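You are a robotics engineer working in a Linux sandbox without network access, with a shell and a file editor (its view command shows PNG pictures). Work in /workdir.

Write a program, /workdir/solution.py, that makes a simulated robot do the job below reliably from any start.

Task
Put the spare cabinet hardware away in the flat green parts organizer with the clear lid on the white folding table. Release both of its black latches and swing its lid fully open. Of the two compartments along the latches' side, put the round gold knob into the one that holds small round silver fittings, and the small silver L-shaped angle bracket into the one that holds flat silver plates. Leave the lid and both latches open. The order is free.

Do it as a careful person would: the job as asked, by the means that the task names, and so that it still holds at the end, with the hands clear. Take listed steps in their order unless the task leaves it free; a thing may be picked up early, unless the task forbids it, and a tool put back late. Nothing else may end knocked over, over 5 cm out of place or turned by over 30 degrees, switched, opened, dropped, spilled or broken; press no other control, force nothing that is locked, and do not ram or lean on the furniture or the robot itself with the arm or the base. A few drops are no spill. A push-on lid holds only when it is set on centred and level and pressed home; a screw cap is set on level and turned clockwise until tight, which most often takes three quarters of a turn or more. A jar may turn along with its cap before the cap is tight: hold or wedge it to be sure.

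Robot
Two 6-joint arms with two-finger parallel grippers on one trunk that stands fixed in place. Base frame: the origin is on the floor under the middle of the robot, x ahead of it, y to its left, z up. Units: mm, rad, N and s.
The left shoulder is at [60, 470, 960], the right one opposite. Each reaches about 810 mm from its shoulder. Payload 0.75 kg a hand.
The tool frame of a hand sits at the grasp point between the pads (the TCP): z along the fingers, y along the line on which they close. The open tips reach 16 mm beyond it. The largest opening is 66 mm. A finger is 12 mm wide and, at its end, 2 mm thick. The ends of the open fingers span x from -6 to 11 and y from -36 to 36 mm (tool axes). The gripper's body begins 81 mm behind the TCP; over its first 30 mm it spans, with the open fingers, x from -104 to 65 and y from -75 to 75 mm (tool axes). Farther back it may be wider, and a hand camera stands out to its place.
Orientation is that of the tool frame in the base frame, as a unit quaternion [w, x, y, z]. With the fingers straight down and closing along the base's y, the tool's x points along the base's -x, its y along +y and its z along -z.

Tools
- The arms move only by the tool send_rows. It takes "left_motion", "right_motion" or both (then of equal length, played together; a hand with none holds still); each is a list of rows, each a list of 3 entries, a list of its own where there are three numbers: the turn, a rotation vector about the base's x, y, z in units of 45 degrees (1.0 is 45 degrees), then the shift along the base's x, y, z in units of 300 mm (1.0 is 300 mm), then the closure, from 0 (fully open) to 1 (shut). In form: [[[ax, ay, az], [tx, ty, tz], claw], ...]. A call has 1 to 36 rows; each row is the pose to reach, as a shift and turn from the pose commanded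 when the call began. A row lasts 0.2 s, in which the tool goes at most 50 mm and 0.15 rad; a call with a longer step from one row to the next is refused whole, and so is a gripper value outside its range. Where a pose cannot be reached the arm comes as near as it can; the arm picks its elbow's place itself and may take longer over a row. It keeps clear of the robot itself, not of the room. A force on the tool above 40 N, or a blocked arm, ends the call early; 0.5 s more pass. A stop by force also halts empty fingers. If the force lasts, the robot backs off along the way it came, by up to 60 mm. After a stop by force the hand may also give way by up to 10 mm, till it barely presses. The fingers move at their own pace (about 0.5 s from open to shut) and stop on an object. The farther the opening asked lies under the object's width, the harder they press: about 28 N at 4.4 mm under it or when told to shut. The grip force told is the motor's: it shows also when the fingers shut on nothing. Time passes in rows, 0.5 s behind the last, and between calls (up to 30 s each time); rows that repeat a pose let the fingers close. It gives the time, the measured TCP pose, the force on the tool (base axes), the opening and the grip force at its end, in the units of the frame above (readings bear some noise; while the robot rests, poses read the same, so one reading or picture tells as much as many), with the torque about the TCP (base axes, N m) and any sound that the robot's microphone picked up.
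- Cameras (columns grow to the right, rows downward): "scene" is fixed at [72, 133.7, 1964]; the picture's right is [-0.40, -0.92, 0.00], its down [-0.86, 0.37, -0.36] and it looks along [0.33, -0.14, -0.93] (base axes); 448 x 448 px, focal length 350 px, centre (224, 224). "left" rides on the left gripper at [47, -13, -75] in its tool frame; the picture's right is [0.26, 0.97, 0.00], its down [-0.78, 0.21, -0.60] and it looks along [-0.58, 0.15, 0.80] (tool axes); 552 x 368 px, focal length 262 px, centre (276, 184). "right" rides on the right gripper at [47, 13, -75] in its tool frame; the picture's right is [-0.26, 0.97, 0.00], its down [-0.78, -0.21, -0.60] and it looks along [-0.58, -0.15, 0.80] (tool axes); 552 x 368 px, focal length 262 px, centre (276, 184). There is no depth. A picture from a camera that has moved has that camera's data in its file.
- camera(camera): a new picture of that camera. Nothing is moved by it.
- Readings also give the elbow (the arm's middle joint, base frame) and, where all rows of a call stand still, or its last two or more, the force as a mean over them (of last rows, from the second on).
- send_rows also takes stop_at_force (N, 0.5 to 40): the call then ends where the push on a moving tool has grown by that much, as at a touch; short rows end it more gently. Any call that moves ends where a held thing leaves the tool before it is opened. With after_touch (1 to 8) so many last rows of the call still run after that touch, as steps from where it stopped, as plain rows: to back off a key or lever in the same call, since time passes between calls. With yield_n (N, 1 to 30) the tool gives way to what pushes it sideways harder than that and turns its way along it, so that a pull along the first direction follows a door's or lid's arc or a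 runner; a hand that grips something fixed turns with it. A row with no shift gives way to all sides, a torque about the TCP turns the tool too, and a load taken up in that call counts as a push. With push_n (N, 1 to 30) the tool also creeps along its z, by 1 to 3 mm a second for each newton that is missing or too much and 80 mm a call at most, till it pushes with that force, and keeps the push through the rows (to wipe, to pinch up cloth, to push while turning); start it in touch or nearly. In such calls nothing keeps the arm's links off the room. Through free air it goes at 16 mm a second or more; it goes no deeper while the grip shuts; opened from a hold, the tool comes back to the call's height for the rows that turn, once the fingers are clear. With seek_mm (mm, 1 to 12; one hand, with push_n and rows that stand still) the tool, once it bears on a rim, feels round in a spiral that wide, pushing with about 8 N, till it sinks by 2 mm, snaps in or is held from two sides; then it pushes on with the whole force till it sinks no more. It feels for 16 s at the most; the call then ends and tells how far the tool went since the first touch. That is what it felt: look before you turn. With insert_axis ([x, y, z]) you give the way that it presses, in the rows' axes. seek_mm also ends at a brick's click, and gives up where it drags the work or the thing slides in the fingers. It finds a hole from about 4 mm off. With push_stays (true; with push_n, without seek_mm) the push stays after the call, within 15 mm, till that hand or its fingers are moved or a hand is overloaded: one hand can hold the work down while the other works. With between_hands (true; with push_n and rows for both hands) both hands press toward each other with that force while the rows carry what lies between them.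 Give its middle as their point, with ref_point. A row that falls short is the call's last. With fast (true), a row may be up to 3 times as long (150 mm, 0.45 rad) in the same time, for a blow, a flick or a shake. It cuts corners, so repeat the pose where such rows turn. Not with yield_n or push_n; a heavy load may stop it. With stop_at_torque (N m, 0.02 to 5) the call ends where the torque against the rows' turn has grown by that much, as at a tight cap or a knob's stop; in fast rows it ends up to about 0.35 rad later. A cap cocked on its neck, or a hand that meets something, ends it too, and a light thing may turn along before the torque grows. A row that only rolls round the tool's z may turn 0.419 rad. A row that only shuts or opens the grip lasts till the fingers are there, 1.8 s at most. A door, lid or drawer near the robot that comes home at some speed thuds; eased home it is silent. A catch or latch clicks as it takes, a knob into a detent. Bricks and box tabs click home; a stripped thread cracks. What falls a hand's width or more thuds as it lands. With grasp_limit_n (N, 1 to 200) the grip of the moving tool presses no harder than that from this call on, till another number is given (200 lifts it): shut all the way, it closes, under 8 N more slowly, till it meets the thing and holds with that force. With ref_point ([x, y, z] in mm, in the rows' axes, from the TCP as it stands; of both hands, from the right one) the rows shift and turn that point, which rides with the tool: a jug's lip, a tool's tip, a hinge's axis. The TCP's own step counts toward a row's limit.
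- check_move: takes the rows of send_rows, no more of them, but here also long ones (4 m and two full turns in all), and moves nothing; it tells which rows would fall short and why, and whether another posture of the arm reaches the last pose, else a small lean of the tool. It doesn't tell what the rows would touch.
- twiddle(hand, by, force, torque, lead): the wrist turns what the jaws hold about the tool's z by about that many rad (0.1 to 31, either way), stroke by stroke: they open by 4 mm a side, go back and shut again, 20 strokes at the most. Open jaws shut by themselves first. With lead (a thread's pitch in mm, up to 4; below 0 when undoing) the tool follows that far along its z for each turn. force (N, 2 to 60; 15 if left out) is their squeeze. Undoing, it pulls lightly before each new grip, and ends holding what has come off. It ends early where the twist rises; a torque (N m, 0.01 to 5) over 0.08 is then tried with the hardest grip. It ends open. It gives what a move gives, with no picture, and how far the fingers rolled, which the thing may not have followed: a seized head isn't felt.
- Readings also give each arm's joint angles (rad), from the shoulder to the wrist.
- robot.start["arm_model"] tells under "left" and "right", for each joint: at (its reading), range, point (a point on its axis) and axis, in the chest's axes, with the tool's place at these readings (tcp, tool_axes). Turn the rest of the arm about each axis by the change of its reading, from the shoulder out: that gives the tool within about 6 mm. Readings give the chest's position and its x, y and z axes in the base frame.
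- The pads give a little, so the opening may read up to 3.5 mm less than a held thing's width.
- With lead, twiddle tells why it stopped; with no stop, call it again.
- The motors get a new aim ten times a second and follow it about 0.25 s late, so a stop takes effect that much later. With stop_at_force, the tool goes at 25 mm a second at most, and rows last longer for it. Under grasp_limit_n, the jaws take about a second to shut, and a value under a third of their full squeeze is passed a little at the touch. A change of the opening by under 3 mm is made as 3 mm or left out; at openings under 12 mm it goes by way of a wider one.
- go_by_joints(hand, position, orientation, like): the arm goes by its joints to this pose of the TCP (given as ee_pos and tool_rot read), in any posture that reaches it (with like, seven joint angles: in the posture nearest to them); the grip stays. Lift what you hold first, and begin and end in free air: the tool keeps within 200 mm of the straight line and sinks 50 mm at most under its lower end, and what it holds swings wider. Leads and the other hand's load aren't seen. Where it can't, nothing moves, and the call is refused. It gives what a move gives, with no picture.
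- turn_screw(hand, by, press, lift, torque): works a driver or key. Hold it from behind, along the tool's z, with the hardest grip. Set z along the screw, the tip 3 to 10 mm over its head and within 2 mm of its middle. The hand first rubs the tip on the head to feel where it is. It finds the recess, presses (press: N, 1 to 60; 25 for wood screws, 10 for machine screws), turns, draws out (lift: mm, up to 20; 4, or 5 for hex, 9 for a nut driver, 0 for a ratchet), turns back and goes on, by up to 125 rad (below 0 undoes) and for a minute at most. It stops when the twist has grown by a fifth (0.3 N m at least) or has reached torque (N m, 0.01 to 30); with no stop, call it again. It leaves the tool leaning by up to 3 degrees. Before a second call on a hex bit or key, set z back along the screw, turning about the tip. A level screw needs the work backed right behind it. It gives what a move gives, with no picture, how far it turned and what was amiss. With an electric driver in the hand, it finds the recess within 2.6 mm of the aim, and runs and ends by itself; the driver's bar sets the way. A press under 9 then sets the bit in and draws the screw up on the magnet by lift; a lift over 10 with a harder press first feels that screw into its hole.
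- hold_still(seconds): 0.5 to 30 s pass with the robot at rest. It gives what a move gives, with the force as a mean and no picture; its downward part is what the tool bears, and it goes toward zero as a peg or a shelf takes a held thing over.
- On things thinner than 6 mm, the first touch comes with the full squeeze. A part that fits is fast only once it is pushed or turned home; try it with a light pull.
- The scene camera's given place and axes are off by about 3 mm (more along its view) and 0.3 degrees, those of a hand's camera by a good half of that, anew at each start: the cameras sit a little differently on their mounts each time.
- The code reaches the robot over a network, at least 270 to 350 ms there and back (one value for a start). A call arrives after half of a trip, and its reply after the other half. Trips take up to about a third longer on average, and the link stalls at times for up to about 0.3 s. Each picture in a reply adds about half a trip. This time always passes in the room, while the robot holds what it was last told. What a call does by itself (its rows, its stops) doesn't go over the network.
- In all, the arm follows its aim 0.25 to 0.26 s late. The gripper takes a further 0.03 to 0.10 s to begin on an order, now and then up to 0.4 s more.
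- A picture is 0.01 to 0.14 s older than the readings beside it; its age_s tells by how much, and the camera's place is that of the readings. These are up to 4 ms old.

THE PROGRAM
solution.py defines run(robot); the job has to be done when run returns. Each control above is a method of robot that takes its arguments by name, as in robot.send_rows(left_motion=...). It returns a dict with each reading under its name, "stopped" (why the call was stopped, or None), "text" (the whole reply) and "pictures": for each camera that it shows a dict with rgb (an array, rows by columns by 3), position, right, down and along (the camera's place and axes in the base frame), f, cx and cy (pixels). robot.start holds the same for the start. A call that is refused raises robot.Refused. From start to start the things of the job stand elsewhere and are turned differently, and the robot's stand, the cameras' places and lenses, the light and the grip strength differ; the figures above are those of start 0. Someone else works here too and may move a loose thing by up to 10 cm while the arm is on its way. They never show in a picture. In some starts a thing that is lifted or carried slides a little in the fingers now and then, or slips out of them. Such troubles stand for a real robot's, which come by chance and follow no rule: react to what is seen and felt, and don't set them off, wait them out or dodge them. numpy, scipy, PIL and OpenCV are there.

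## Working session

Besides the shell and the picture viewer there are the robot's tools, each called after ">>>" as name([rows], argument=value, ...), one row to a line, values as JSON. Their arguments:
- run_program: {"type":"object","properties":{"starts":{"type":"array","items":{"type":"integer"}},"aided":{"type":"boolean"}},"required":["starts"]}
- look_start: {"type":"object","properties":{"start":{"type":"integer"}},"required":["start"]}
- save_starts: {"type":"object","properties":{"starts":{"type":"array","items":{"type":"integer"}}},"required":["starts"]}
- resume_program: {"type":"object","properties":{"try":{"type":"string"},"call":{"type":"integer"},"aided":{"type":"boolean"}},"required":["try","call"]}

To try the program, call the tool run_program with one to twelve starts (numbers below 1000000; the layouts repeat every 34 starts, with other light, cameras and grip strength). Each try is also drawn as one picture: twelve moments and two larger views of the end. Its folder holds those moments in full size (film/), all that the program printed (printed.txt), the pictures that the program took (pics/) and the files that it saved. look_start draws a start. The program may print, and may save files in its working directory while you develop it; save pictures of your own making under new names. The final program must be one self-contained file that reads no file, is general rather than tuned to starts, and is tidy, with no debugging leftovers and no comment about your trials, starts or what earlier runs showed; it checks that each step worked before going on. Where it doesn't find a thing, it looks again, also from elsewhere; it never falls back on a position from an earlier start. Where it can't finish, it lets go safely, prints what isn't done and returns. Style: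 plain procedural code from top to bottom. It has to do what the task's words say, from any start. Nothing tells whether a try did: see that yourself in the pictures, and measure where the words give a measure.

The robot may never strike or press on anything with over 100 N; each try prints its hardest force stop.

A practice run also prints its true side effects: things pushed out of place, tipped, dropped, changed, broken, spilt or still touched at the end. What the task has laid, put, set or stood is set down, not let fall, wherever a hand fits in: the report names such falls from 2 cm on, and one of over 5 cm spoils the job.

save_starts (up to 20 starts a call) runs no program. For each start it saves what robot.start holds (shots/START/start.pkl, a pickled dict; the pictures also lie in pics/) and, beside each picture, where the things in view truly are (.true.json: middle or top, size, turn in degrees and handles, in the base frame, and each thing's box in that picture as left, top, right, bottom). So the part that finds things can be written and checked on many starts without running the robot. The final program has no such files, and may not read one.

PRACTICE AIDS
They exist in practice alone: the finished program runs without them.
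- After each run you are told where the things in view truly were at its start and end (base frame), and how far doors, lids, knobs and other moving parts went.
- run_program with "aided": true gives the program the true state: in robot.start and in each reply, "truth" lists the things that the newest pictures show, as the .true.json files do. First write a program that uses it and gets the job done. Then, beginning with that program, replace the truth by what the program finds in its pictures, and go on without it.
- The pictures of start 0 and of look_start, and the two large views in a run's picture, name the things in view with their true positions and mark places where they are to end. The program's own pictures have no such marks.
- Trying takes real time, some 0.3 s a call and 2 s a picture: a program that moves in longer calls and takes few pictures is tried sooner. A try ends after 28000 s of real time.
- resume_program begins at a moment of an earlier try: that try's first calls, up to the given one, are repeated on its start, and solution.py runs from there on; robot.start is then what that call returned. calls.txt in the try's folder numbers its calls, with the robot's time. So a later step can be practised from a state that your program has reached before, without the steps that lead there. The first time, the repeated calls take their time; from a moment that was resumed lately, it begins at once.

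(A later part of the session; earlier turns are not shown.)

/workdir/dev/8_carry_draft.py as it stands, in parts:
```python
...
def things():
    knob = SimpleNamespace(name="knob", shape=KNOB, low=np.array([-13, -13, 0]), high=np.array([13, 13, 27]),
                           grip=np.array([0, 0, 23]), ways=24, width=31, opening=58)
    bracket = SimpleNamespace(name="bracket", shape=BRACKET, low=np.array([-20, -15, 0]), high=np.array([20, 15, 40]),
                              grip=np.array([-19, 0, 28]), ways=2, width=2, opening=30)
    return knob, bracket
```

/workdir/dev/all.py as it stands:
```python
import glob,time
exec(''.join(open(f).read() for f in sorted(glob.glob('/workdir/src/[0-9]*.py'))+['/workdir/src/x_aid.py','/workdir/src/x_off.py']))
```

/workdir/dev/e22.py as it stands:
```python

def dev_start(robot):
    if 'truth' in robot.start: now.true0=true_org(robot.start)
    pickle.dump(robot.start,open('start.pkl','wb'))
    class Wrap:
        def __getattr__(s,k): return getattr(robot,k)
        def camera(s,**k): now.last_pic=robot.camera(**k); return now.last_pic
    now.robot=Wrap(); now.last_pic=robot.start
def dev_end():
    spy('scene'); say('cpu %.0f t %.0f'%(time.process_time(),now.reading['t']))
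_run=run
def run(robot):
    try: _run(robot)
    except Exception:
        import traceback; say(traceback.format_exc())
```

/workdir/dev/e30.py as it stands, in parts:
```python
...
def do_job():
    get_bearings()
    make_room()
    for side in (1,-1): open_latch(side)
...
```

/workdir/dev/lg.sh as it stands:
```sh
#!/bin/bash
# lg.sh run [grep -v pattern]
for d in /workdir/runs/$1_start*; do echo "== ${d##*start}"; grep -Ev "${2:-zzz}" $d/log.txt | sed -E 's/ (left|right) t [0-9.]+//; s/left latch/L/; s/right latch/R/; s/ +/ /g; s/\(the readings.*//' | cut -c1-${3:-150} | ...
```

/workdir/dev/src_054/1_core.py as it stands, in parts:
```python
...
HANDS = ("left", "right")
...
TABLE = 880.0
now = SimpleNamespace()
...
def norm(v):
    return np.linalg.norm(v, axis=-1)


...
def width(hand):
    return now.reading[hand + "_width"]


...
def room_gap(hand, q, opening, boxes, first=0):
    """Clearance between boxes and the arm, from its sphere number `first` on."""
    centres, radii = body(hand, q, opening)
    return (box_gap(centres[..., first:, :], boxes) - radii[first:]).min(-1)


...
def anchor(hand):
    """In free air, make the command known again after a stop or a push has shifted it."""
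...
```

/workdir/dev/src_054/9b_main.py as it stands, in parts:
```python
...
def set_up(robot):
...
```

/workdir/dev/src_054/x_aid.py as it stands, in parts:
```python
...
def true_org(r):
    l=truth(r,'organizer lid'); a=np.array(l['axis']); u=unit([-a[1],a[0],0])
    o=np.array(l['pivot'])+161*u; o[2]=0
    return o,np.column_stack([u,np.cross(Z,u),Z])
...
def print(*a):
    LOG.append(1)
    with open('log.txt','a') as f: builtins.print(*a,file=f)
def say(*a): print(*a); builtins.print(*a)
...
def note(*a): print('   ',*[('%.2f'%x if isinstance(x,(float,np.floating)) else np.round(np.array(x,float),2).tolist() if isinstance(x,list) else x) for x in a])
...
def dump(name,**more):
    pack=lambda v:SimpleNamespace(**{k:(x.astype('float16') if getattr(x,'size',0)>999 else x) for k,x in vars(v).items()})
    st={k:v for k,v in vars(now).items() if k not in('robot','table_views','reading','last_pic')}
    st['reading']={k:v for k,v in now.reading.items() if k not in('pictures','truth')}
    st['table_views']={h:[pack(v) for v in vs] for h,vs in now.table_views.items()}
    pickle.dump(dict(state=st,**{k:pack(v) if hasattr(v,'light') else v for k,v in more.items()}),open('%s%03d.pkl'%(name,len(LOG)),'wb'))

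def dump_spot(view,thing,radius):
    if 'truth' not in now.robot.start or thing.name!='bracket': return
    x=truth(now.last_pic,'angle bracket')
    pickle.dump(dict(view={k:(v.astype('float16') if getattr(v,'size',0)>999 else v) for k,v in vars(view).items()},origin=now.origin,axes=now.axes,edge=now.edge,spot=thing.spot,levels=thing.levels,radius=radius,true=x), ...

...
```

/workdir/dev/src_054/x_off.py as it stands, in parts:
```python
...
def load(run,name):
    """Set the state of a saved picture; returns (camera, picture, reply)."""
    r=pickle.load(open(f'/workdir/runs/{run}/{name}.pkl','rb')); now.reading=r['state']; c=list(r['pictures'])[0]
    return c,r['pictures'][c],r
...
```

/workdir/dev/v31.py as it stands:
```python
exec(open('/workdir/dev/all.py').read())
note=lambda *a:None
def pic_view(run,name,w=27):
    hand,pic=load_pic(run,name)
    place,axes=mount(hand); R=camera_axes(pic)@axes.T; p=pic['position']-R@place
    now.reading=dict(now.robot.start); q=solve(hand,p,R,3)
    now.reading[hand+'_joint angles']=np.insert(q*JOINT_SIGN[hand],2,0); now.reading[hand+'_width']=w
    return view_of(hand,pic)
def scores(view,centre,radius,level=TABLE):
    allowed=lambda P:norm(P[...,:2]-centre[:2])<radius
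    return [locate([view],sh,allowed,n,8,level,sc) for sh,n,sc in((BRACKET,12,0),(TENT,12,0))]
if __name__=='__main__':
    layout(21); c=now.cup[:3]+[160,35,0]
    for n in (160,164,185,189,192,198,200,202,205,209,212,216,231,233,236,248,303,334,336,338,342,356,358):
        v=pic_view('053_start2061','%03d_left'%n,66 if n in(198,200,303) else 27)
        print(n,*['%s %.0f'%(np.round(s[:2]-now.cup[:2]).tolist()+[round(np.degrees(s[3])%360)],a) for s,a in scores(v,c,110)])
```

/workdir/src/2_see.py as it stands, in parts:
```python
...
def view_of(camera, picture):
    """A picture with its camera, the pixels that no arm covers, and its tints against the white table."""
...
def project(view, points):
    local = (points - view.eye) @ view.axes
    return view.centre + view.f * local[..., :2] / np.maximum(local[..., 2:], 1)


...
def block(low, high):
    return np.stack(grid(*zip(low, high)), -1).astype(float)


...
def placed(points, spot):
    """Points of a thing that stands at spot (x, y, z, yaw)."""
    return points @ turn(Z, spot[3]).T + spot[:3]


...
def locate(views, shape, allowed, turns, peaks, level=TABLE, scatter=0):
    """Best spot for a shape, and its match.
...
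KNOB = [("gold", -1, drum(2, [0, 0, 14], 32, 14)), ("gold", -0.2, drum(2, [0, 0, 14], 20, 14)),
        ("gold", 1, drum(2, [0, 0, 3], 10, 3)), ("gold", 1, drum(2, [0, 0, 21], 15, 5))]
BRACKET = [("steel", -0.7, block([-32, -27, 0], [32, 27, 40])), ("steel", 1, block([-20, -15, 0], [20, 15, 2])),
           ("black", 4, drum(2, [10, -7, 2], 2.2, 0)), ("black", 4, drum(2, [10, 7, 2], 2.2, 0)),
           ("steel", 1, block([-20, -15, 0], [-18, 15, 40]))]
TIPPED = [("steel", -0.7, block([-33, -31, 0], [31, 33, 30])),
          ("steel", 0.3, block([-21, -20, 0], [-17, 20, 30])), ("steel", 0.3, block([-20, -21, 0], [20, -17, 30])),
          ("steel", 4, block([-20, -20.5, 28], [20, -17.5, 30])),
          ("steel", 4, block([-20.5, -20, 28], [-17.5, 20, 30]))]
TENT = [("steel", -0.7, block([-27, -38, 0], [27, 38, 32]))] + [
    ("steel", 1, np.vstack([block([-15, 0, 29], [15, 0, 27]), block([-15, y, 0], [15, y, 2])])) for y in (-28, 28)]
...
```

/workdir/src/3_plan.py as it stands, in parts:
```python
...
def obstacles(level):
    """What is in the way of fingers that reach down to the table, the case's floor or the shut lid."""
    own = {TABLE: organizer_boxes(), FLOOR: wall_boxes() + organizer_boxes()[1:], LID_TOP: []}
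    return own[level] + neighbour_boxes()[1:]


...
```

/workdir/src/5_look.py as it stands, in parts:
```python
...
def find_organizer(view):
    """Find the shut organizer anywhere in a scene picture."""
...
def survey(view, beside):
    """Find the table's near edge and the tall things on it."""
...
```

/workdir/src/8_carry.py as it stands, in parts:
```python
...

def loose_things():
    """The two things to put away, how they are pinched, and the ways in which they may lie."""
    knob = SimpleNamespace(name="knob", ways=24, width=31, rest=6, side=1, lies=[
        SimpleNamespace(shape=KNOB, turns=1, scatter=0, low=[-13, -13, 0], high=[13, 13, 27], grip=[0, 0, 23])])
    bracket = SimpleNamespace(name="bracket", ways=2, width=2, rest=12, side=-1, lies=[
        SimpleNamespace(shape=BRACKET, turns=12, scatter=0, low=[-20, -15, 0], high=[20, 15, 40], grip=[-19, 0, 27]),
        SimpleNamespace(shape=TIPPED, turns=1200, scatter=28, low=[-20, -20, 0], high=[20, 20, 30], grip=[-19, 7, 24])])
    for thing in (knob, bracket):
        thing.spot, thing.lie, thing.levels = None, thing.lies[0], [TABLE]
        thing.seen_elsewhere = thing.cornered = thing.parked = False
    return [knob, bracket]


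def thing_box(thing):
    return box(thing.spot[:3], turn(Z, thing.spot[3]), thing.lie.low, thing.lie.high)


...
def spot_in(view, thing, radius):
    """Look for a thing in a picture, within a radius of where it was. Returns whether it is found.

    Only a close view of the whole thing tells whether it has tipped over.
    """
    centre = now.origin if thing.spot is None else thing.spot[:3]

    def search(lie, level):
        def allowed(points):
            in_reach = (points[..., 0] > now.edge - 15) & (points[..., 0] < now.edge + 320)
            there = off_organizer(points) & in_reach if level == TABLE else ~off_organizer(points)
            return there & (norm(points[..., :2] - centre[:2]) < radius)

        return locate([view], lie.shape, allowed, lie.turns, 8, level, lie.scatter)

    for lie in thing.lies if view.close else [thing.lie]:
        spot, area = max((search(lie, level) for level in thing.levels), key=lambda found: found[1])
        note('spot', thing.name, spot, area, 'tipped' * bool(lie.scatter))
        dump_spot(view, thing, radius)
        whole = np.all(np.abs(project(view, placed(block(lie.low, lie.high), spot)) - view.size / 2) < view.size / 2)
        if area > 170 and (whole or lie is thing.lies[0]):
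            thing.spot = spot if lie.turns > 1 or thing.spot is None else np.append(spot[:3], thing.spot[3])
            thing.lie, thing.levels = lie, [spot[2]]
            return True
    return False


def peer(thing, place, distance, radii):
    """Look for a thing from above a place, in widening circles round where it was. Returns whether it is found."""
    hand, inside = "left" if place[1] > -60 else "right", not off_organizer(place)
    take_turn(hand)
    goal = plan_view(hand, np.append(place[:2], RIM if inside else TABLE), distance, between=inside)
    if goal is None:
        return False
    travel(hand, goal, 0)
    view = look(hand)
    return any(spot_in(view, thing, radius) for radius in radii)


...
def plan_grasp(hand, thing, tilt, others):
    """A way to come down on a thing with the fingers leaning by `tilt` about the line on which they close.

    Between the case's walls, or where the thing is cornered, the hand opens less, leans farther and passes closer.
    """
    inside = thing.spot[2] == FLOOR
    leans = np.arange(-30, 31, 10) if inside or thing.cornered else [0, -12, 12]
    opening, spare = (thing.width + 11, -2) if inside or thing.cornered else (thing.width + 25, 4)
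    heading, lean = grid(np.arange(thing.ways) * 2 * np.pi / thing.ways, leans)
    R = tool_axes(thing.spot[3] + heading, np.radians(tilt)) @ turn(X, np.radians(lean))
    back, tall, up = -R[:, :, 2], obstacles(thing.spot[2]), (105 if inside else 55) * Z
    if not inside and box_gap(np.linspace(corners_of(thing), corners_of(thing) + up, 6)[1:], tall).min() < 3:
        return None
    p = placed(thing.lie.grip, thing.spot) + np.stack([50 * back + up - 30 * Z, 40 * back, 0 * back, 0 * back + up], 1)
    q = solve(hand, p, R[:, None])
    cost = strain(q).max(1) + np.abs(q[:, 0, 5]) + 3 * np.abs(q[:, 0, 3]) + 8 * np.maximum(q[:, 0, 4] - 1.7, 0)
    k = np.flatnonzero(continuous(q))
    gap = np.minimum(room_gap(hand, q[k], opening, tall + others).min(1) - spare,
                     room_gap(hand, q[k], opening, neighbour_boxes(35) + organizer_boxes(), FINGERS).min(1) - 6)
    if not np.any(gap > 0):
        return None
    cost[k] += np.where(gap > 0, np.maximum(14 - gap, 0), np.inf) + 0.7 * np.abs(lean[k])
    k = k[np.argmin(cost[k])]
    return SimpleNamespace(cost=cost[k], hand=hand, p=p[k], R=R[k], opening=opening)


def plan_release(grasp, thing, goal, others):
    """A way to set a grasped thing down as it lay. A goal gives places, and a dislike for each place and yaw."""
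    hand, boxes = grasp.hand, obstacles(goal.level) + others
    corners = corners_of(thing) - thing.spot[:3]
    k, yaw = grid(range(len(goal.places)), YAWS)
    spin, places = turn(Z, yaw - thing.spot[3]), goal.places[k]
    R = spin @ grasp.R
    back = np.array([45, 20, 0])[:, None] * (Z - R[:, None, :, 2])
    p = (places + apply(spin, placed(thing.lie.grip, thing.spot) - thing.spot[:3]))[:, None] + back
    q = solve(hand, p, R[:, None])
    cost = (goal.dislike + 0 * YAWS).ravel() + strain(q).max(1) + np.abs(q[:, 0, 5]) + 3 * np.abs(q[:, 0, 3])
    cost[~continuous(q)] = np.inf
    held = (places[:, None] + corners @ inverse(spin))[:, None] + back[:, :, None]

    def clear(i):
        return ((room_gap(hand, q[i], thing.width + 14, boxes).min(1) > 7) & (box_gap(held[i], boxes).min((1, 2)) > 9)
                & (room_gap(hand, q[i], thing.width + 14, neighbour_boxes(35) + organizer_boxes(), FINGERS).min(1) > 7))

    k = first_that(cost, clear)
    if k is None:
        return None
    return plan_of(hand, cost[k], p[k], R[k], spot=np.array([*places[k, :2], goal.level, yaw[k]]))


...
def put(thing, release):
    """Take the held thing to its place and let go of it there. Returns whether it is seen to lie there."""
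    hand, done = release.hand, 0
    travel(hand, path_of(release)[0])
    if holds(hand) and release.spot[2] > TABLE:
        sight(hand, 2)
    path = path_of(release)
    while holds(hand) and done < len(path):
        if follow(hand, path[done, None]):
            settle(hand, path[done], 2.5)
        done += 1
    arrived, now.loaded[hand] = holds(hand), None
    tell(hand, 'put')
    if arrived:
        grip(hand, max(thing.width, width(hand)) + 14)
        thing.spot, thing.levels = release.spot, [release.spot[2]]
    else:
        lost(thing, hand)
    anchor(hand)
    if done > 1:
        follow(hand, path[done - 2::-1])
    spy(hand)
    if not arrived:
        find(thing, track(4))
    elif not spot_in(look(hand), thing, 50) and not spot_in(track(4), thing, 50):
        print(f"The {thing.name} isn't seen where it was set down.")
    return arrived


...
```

```bash
cd /workdir; export OMP_NUM_THREADS=1; cat > dev/v34.py <<'E'
exec(open('/workdir/dev/v31.py').read().split("if __name__")[0])
import sys
o=pickle.load(open('dev/tent0.pkl','rb'))+pickle.load(open('dev/tent1.pkl','rb'))
o=list({r[:2]:r for r in o if (r[3]==880 and r[2]>=898 or r[3]==975) and r[0]<520}.values())[int(sys.argv[1])::2]
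out=[]
for r in o:
    d=pickle.load(open(r[4],'rb')); v=SimpleNamespace(**{k:(x.astype('float32') if getattr(x,'size',0)>999 else x) for k,x in d['view'].items()})
    c=np.array(d['true']['centre'])
    t=locate([v],TIPPED,lambda P:norm(P[...,:2]-c[:2])<45,1200,8,r[3],28)
    out.append((r[0],r[1],t[1],r[2],r[4]))
print(len(out))
for r in sorted(out,key=lambda r:r[0]-r[2])[:14]: print('%.0f %.0f %.0f z %.0f'%r[:4],r[4])
E
(python dev/v34.py 0 >dev/a0.txt & python dev/v34.py 1 > dev/a1.txt; wait); cat dev/a0.txt dev/a1.txt
```

```text
39
-1000000 17 63 z 899 runs/042_start11/spot451.pkl
-120 -347 501 z 899 runs/042_start11/spot142.pkl
-303 -545 97 z 899 runs/042_start11/spot294.pkl
48 57 416 z 900 runs/052_start1046/spot242.pkl
-297 -570 49 z 899 runs/042_start11/spot192.pkl
306 318 623 z 900 runs/052_start1023/spot017.pkl
-71 -230 184 z 900 runs/043_start47/spot119.pkl
-263 -364 -12 z 900 runs/052_start1057/spot613.pkl
-299 -593 -85 z 899 runs/042_start11/spot358.pkl
217 109 354 z 900 runs/031_start2/spot134.pkl
71 47 180 z 899 runs/042_start11/spot248.pkl
118 -7 151 z 900 runs/043_start28/spot028.pkl
-1000000 -1000000 -1000000 z 61 runs/043_start37/spot196.pkl
419 296 414 z 900 runs/031_start2/spot135.pkl
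38
-319 -573 63 z 899 runs/042_start11/spot325.pkl
-297 -566 7 z 899 runs/042_start11/spot274.pkl
-302 -596 -47 z 899 runs/042_start11/spot224.pkl
-313 -302 -89 z 899 runs/042_start11/spot314.pkl
-328 -516 -111 z 900 runs/043_start47/spot117.pkl
67 73 218 z 900 runs/052_start1057/spot022.pkl
371 392 508 z 900 runs/043_start28/spot053.pkl
118 -171 166 z 900 runs/043_start32/spot155.pkl
-368 -644 -322 z 899 runs/042_start11/spot171.pkl
-358 -640 -340 z 899 runs/042_start11/spot472.pkl
324 189 341 z 900 runs/043_start32/spot069.pkl
104 -104 95 z 900 runs/054_start2061/spot136.pkl
-48 -126 -59 z 900 runs/048_start60/spot165.pkl
-380 -570 -400 z 899 runs/042_start1/spot157.pkl
```

```bash
cd /workdir; python - <<'E'
p='src/8_carry.py'; s=open(p).read()
a=s.index("def loose_things"); b=s.index("def thing_box")
s=s[:a]+'''def lying(shape, period, half, height, grip, width, turns=12, scatter=0):
    """A way in which a thing may lie: its looks and the yaw after which they repeat, its size, and its pinch."""
    return SimpleNamespace(shape=shape, period=period, low=[-half[0], -half[1], 0], high=[*half, height],
                           grip=grip, width=width, turns=turns, scatter=scatter)


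def loose_things():
    """The two things to put away."""
    knob = SimpleNamespace(name="knob", ways=24, rest=6, side=1, lies=[
        lying(KNOB, 0.001, [13, 13], 27, grip=[0, 0, 23], width=31, turns=1)])
    bracket = SimpleNamespace(name="bracket", ways=2, rest=12, side=-1, lies=[
        lying(BRACKET, 2 * np.pi, [20, 15], 40, grip=[-19, 0, 27], width=2),
        lying(TENT, np.pi, [15, 28], 29, grip=[0, 0, 26], width=30),
        lying(TIPPED, 2 * np.pi, [20, 20], 30, grip=[-19, 7, 24], width=2, turns=1200, scatter=28)])
    for thing in (knob, bracket):
        thing.spot, thing.lie, thing.levels = None, thing.lies[0], [TABLE]
        thing.seen_elsewhere = thing.cornered = thing.parked = False
    return [knob, bracket]


'''+s[b:]
a=s.index("    for lie in thing.lies if view.close"); b=s.index("def peer")
s=s[:a]+'''    found, least = None, 170
    for lie in thing.lies if view.close else [thing.lie]:
        if found and lie.scatter:
            break
        spot, area = max((search(lie, level) for level in thing.levels), key=lambda fit: fit[1])
        note('spot', thing.name, spot, area, 'tipped' * bool(lie.scatter), 'tent' * (lie.shape is TENT))
        dump_spot(view, thing, radius)
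        whole = np.all(np.abs(project(view, placed(block(lie.low, lie.high), spot)) - view.size / 2) < view.size / 2)
        if area > least and (whole or lie is thing.lies[0]):
            found, least = (spot, lie), area + 80
    if found:
        spot, thing.lie = found
        if thing.spot is not None:
            spot[3] += thing.lie.period * np.round((thing.spot[3] - spot[3]) / thing.lie.period)
        thing.spot, thing.levels = spot, [spot[2]]
    return bool(found)


'''+s[b:]
s=s.replace("    opening, spare = (thing.width + 11, -2) if inside or thing.cornered else (thing.width + 25, 4)","    opening, spare = (thing.lie.width + 11, -2) if inside or thing.cornered else (thing.lie.width + 25, 4)")
s=s.replace("    hand, boxes = grasp.hand, obstacles(goal.level) + others\n","    hand, boxes, opening = grasp.hand, obstacles(goal.level) + others, thing.lie.width + 14\n")
s=s.replace("room_gap(hand, q[i], thing.width + 14,","room_gap(hand, q[i], opening,")
s=s.replace("max(thing.width, width(hand))","max(thing.lie.width, width(hand))")
open(p,'w').write(s)
p='src/x_aid.py'; s=open(p).read()
s=s.replace("if 'truth' not in now.robot.start or thing.name!='bracket': return","if 'truth' not in now.robot.start or thing.name!='bracket' or getattr(now,'dumped',None) is view: return\n    now.dumped=view")
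s=s.replace("'reading','last_pic')","'reading','last_pic','dumped')")
open(p,'w').write(s)
E
grep -n "thing.width" src/*.py; cat runs/053_start2061/pics/332_scene.json | head -c 600; echo; grep -c . runs/053_start2061/calls.txt; grep -n camera runs/053_start2061/calls.txt | awk '{print NR": "$0}' | sed -n 52,75p | tr '\n' ';'; ls runs/053_start2061/pics/*.png | sed 's/.*\///' | tail -n +4 | awk '{print NR": "$0}' | sed -n 52,75p | tr '\n' ';'
```

```text
{"position": [258.1, 40.7, 2009.0], "right": [-0.5198, -0.8543, 0.0], "down": [-0.8449, 0.5142, -0.1473], "along": [0.1258, -0.0766, -0.9891], "f": 586.7, "cx": 224.0, "cy": 224.0, "age_s": 0.057}
552
52: 237:237 500.6 s camera;53: 239:239 505.2 s camera;54: 241:241 507.2 s camera;55: 261:261 533.5 s camera;56: 266:266 564.5 s camera;57: 267:267 565.5 s camera;58: 269:269 569.1 s camera;59: 271:271 579.8 s camera;60: 275:275 583.7 s camera;61: 281:281 592.6 s camera;62: 292:292 605.5 s camera;63: 294:294 613.0 s camera;64: 297:297 620.8 s camera;65: 299:299 624.4 s camera;66: 301:301 626.7 s camera;67: 303:303 631.7 s camera;68: 307:307 638.2 s camera;69: 318:318 654.2 s camera;70: 320:320 657.8 s camera;71: 322:322 661.5 s camera;72: 325:325 668.1 s camera;73: 327:327 671.8 s camera;74: 329:329 674.2 s camera;75: 331:331 678.3 s camera;52: 269_scene.png;53: 271_left.png;54: 273_left.png;55: 294_scene.png;56: 300_scene.png;57: 301_scene.png;58: 303_left.png;59: 305_left.png;60: 309_left.png;61: 315_left.png;62: 327_left.png;63: 329_left.png;64: 332_scene.png;65: 334_left.png;66: 336_left.png;67: 338_left.png;68: 342_left.png;69: 354_scene.png;70: 356_left.png;71: 358_left.png;72: 361_scene.png;73: 363_left.png;74: 365_left.png;75: 367_left.png;
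```

```bash
cd /workdir; (cat dev/e22.py; cat <<'E'

def run(robot):
    class W:
        start=pickle.load(open('/workdir/runs/054_start2061/start.pkl','rb'))
        def __getattr__(s,k): return getattr(robot,k)
        def camera(s,**k): now.last_pic=robot.camera(**k); return now.last_pic
    try:
        set_up(W()); now.true0=true_org(W.start); now.last_pic=W.start
        v=view_of('scene',W.start['pictures']['scene']); find_organizer(v); survey(v,now.beside); now.home=now.origin,now.axes
        now.reading=robot.hold_still(seconds=0.5)
        for h in HANDS: now.adrift[h]=True; now.claw[h]=1-width(h)/66; anchor(h)
        r=robot.camera(camera='scene'); now.origin,now.axes=true_org(r); now.lid=105; now.latch={-1:60,1:60}
        b=now.things[1]; now.things=[b]; b.spot=np.array([*(now.cup[:2]+[160,50]),TABLE,0]); b.parked=True
        do_job()
        dev_end()
    except Exception:
        import traceback; say(traceback.format_exc())
E
) > dev/e32.py; ./mk e32
```

```text
(no output)
```

>>> resume_program(try="053_start2061", call=297, aided=true)

```text
start 2061: the program ran to its end; ended at 773 s after 102 calls; force stops 1, the hardest at 40 N; side effects: none; picture: runs/064_start2061/film.png
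truly, at the start (base frame, mm): organizer left latch middle [556.0, 70.0, 957.0], turned to 0.0 degrees (shut 0.0, open 60.0); organizer right latch middle [426.0, 79.0, 957.0], turned to 0.0 degrees (shut 0.0, open 60.0); organizer lid middle [480.0, -83.0, 970.0], turned to -0.0 degrees (shut 0.0, open 105.0); brass cabinet knob middle [513.0, 168.0, 893.0], turned -27.0 degrees; organizer's front right compartment top [428.0, -5.0, 884.0], turned 178.0 degrees; angle bracket middle [454.0, 129.0, 900.0], turned -143.0 degrees; organizer's front left compartment top [542.0, -13.0, 884.0], turned 178.0 degrees; impact driver middle [480.0, -350.0, 1018.0], turned 10.0 degrees; impact driver direction switch middle [491.0, -352.0, 1039.0], slid to 0.0 (shut 0.0, open 7.0); green parts cup middle [420.0, 410.0, 935.0], turned -90.0 degrees; cam fitting middle [405.0, 425.0, 890.0], turned -95.0 degrees; twist drill bit middle [400.0, -520.0, 884.0], turned -90.0 degrees; cam fitting middle [404.0, 396.0, 890.0], turned -88.0 degrees; cam fitting middle [435.0, 425.0, 890.0], turned -93.0 degrees; impact driver chuck middle [559.0, -336.0, 1071.0], turned to 0.0 degrees (shut 0.0, open 360.0); cam fitting middle [436.0, 394.0, 890.0], turned -93.0 degrees
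truly, at the end (base frame, mm): organizer left latch middle [499.0, 136.0, 941.0], turned to 60.0 degrees (shut 0.0, open 60.0); organizer right latch middle [371.0, 113.0, 941.0], turned to 60.0 degrees (shut 0.0, open 60.0); organizer lid middle [505.0, -272.0, 1105.0], turned to 104.7 degrees (shut 0.0, open 105.0); brass cabinet knob middle [400.0, 9.0, 897.0], turned 3.0 degrees; organizer's front right compartment top [398.0, 5.0, 884.0], turned -168.0 degrees; angle bracket middle [505.0, 44.0, 887.0], turned 114.0 degrees; organizer's front left compartment top [510.0, 25.0, 884.0], turned -168.0 degrees; twist drill bit middle [400.0, -520.0, 884.0], turned -90.0 degrees; green parts cup middle [420.0, 410.0, 935.0], turned -90.0 degrees; impact driver middle [480.0, -350.0, 1018.0], turned 10.0 degrees; cam fitting middle [405.0, 425.0, 890.0], turned -95.0 degrees; cam fitting middle [404.0, 396.0, 890.0], turned -88.0 degrees; cam fitting middle [435.0, 425.0, 890.0], turned -93.0 degrees; cam fitting middle [436.0, 394.0, 890.0], turned -93.0 degrees; impact driver chuck middle [559.0, -336.0, 1071.0], turned to 0.0 degrees (shut 0.0, open 360.0); carpenter pencil middle [418.0, 330.0, 883.0], turned 0.0 degrees
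truly, parts that move: organizer left latch turns from 0 (shut) to 60 (open) degrees: 0 at the start, 0 to 60 on the way, 60 at the end; organizer right latch turns from 0 (shut) to 60 (open) degrees: 0 at the start, 0 to 60 on the way, 60 at the end; organizer lid turns from 0 (shut) to 105 (open) degrees: -0 at the start, -0 to 104.7 on the way, 104.7 at the end; impact driver direction switch slides from 0 (shut) to 7 (open) mm: 0 at the start, 0 to 0 on the way, 0 at the end; impact driver chuck turns from 0 (shut) to 360 (open) degrees: 0 at the start, 0 to 0 on the way, 0 at the end; impact driver battery release catch turns from 0 (shut) to 14 (open) degrees: -0 at the start, -0 to -0 on the way, -0 at the end; open hinge carton front flap turns from 0 (shut) to 120 (open) degrees: 62 at the start, 61 to 62 on the way, 61 at the end; open hinge carton right flap turns from 0 (shut) to 120 (open) degrees: 92 at the start, 92 to 92 on the way, 92 at the end
cpu 23 t 767
```

```bash
cd /workdir; dev/lg.sh 064 "above" 170 | tail -70
```

```text
== 2061

 organizer 41148.59 [0.39, 0.94]
 spot bracket [574.9 375. 880. 2.5] 0.00 
 sight left [0.95] [-0.3 -0.2 -0.1 -0.2 0.2 0.4 -0.2 -0.2 0.2 0. 0. 0. ]
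 spot bracket [580. 466.1 880. 1.5] 698.07 
 spot bracket [578.5 464.1 880. 3. ] 1040.70 tent
 carry bracket left 15.17 16.00 [486. 66.5 884. 0.5]
 spot bracket [578.1 458.2 880. 4.6] 501.23 
 spot bracket [580. 464.1 880. 6.1] 792.18 tent
 spot bracket [580.5 455.5 880. 4.6] 477.50 
 spot bracket [582.1 462.1 880. -0.1] 737.90 tent
at thing tip [ 462.9 -227.7 889.8] F [-2.2, -1.0, -8.7] w 55.1 
gripped tip [ 463.4 -228.2 891.7] F [-3.3, -1.4, -2.4] w 28.6 
 sight left [0.87] [ 0.3 -0.2 0. 0.4 0.6 0.3 -0. 0.4 0.2 0. -0.5 0.2]
put tip [ 92.8 -55.4 900.6] F [16.5, -18.3, 0.3] w 28.6  | L 60 R 60 lid 104 moved [46.7 32.3] 16.1
 spot bracket [483.4 73.1 884. 1.8] -224.73 
 spot bracket [508.3 111.1 884. 2.4] -159.57 tent
 spot bracket [495.9 115.3 884. 2.9] -4.08 tipped 
 spot bracket [483.1 64.4 884. 1.9] -591.86 tent
The bracket isn't seen where it was set down.
 angles -1 [1.0, 1.0, 1.0, 0.98, 0.94, 0.83, 0.79, 0.72, 0.65, 0.64, 0.7, 0.62, 0.54]
 angles 1 [1.0, 1.0, 0.99, 0.95, 0.93, 0.89, 0.87, 0.83, 0.78, 0.74, 0.78, 0.76, 0.61]
 check latch -1 60.00
 sight left [0.76, 0.8, 0.93] [-0.1 0.8 0.6 -0.3 0.5 0.3 -0.1 0. -0.5 0.3 -0.2 0.3]
 angles -1 [1.0, 0.98, 0.9, 0.81, 0.67, 0.7, 0.67, 0.61, 0.6, 0.49, 0.61, 0.42, 0.6]
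 latch -1 55.00
 spread -1 left 17.09 30.73
 sight left [0.93] [ 0. -0.2 -0.1 -0.1 0.2 0.1 0. -0. 0.2 -0.2 0.1 -0. ]
in tip [167.8 -64.1 942.1] F [-1.4, 1.7, -8.4] w 0.0 
pried tip [170.2 -64.7 948.4] F [14.1, -19.5, 7.4] w 22.7  | L 60 R 60 lid 104 moved [49.7 31.5] 16.1 | L 60 R 60 lid 104 moved [49.7 31.5] 16.1
 sight left [0.76, 0.81, 0.94] [-0.1 0. 0. -0.2 0.2 0.2 -0. -0.1 0.1 0.1 0.3 0. ]
 angles -1 [1.0, 0.99, 0.92, 0.82, 0.72, 0.7, 0.65, 0.61, 0.59, 0.47, 0.57, 0.43, 0.58]
 latch -1 60.00
 check latch 1 60.00
 sight left [0.69, 0.75, 0.9] [-0.1 0.4 0.3 -0.3 0.2 0.1 -0. -0.1 -0.3 0.1 0.4 -0. ]
 angles 1 [0.89, 0.88, 0.82, 0.76, 0.76, 0.75, 0.74, 0.73, 0.72, 0.66, 0.61, 0.49, 0.4]
 latch 1 55.00
 spread 1 left 6.91 12.19
 sight left [0.93] [ 0.1 0. 0. 0.1 0. -0. 0.1 -0. 0. -0.4 0. 0. ]
in tip [166.7 64.7 944.3] F [-2.6, 4.5, -8.0] w 0.0 
pried tip [168.6 64.8 947.1] F [12.0, -20.8, 8.3] w 28.4  | L 60 R 60 lid 104 moved [49.1 30.9] 15.5 | L 60 R 60 lid 104 moved [49.1 30.9] 15.5
 sight left [0.51, 0.79, 0.92] [ 0. -0.2 -0.1 0. 0.1 -0. -0. 0. 0.1 0.1 -0.1 -0.1]
 angles 1 [0.91, 0.89, 0.81, 0.81, 0.78, 0.73, 0.77, 0.76, 0.71, 0.68, 0.68, 0.42, 0.42]
 latch 1 60.00
 home [-57.5 -15.6 0. ] -15.51
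 best pose 17.73 [24.3 17.7 0. ] 14.00
 slide left [-29.4 -5.1 0. ] -1.51
 leg [-29.4 -5.1 -3.3]
 sight right [0.99] [ 0.2 0.4 0.2 -0.2 -0.6 -0.2 -0.3 0.2 -0.5 0.1 -0. 0.1]
drag tip [ -1.7 35.7 930.7] F [2.5, 2.3, 6.5] w 3.8 
dragged tip [-33.8 27.7 931.1] F [16.5, 19.9, 10.5] w 3.8  | L 60 R 60 lid 105 moved [24.7 16.1] 14.4
 slide left [-1.1 3.3 0. ] 0.17
 home [-28.9 -8.1 0. ] -13.83
 angles -1 [1.0, 1.0, 0.99, 0.96, 0.9, 0.79, 0.73, 0.69, 0.62, 0.61, 0.63, 0.6, 0.69]
 angles 1 [1.0, 1.0, 0.99, 0.97, 0.93, 0.89, 0.85, 0.84, 0.76, 0.75, 0.77, 0.76, 0.71]
 check latch -1 60.00
 check latch 1 60.00
 home [-28.9 -8.1 0. ] -13.82
 lid angle 105.00 1.00 104.50 1.00 | L 60 R 60 lid 105 moved [24.7 16.1] 14.4
cpu 23 t 767
```

View /workdir/runs/064_start2061/film.png

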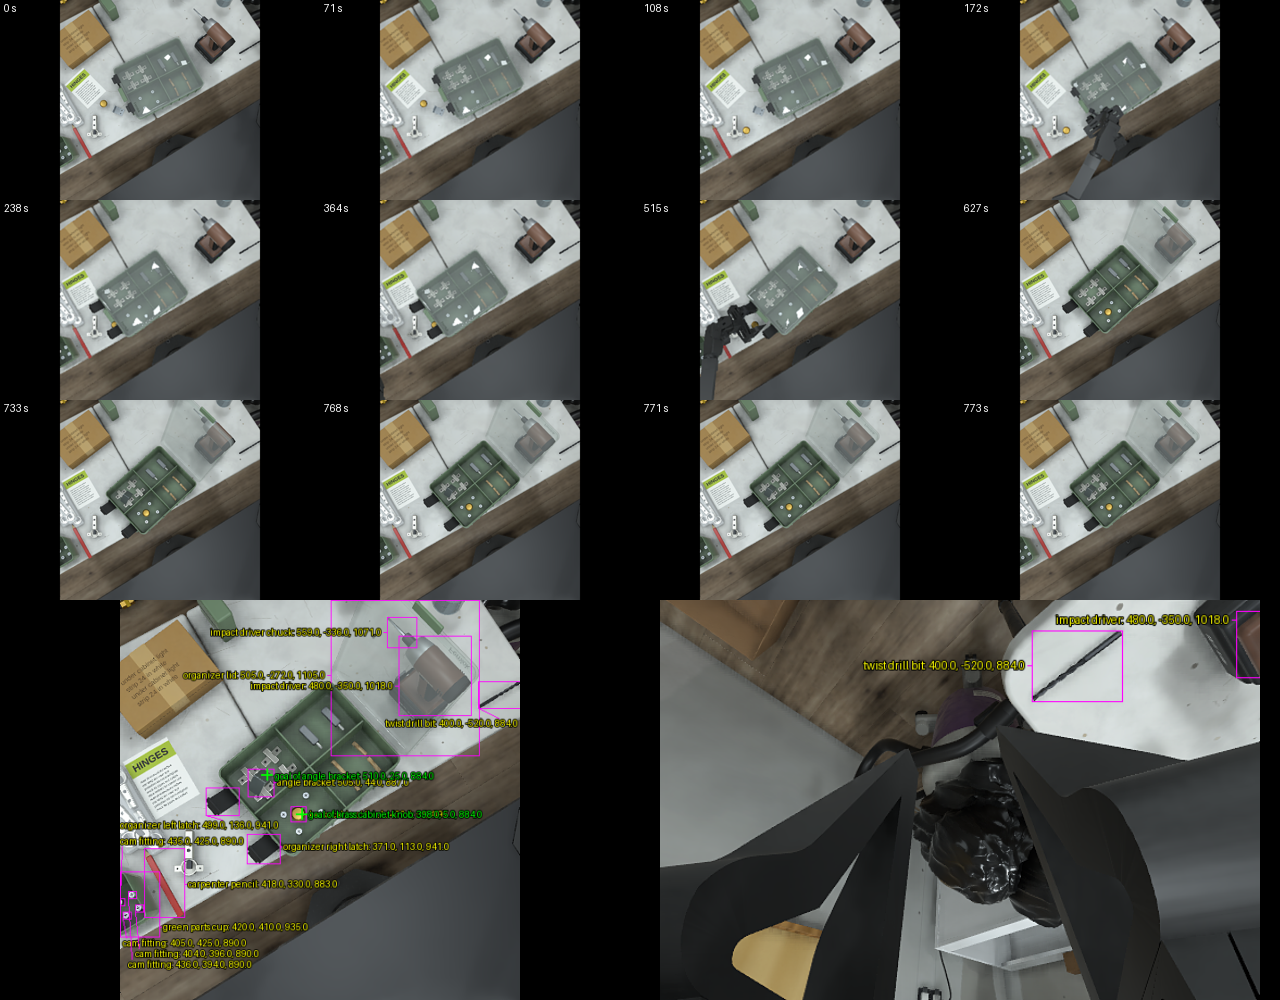

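```bash
cd /workdir; cp -r src dev/src_065; ./mk e22
```

```text
(no output)
```

```bash
cd /workdir && ls src dev | head -150 && wc -l src/*.py && cat mk mkfinal
```

```text
dev:
8_carry_draft.py
a.txt
a0.txt
a1.txt
all.py
ba1.py
base.py
chk.py
e12.py
e13.py
e14.py
e15.py
e16.py
e17.py
e18.py
e21.py
e22.py
e23.py
e24.py
e25.py
e26.py
e27.py
e28.py
e29.py
e30.py
e31.py
e32.py
final_a.py
final_b.py
fits.pkl
kin.py
l1.py
l2.py
l3.py
lg.sh
lg2.sh
m.png
m2.png
mont.py
mot.py
old_lift.py
p1.py
p10.py
p11.py
p12.py
p13.py
p14.py
p15.py
p16.py
p17.py
p18.py
p19.py
p2.py
p20.py
p3.py
p4.py
p5.py
p6.py
p7.py
p8.py
p9.py
pm.py
ps0.pkl
ps1.pkl
ps11.pkl
ps13.pkl
ps15.pkl
ps16.pkl
ps17.pkl
ps2.pkl
ps21.pkl
ps22.pkl
ps24.pkl
ps25.pkl
ps26.pkl
ps27.pkl
ps28.pkl
ps3.pkl
ps31.pkl
ps4.pkl
ps5.pkl
ps7.pkl
ps8.pkl
ps9.pkl
r1.py
sheet.py
sheet0.png
sheet1.png
sheet2.png
src_031
src_048
src_054
src_065
t1.py
t2.py
t3.py
t4.py
t5.py
t6.py
tab.py
tent0.pkl
tent1.pkl
v1.py
v10.py
v11.py
v12.py
v13.py
v14.py
v15.py
v16.py
v17.py
v18.py
v19.py
v2.py
v20.py
v21.py
v22.py
v3.py
v30.py
v31.py
v32.py
v33.py
v34.py
v4.py
v5.py
v6.py
v7.py
v8.py
v9.py
w1.py
w2.py
w3.py
w4.py
w5.py
w6.py
z.png
z0.png
zoom.py

src:
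1_core.py
2_see.py
3_plan.py
4_act.py
5_look.py
6_latch.py
7_lid.py
8_carry.py
9a_room.py
   356 src/1_core.py
   310 src/2_see.py
   146 src/3_plan.py
    49 src/4_act.py
   152 src/5_look.py
   187 src/6_latch.py
   204 src/7_lid.py
   305 src/8_carry.py
   365 src/9a_room.py
   160 src/9b_main.py
    69 src/x_aid.py
    56 src/x_off.py
  2359 total
#!/bin/bash
cd /workdir; cat src/[0-9]*.py src/x_aid.py dev/$1.py > solution.py; python -c "import ast;ast.parse(open('/workdir/solution.py').read())"
#!/usr/bin/env python3
"""Build solution.py from src/[0-9]*.py without the development calls."""
import ast, glob, re, sys
DEV = {'tell','note','spy','dump','dump_latch','dump_spot','dev_start','dev_end','dev_trace'}
text = ''.join(open(f).read() for f in sorted(glob.glob('/workdir/src/[0-9]*.py')))
drop = set()
for n in ast.walk(ast.parse(text)):
    if isinstance(n, ast.Expr) and isinstance(n.value, ast.Call) and getattr(n.value.func, 'id', '') in DEV:
        drop |= set(range(n.lineno, n.end_lineno + 1))
text = ''.join(l for i, l in enumerate(text.splitlines(True), 1) if i not in drop)
text = re.sub(r'\bsay\(', 'print(', text)
ast.parse(text)
open(sys.argv[1] if len(sys.argv) > 1 else '/workdir/solution.py', 'w').write(text)
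print(len(text.splitlines()), 'lines; longest', max(map(len, text.splitlines())))
```

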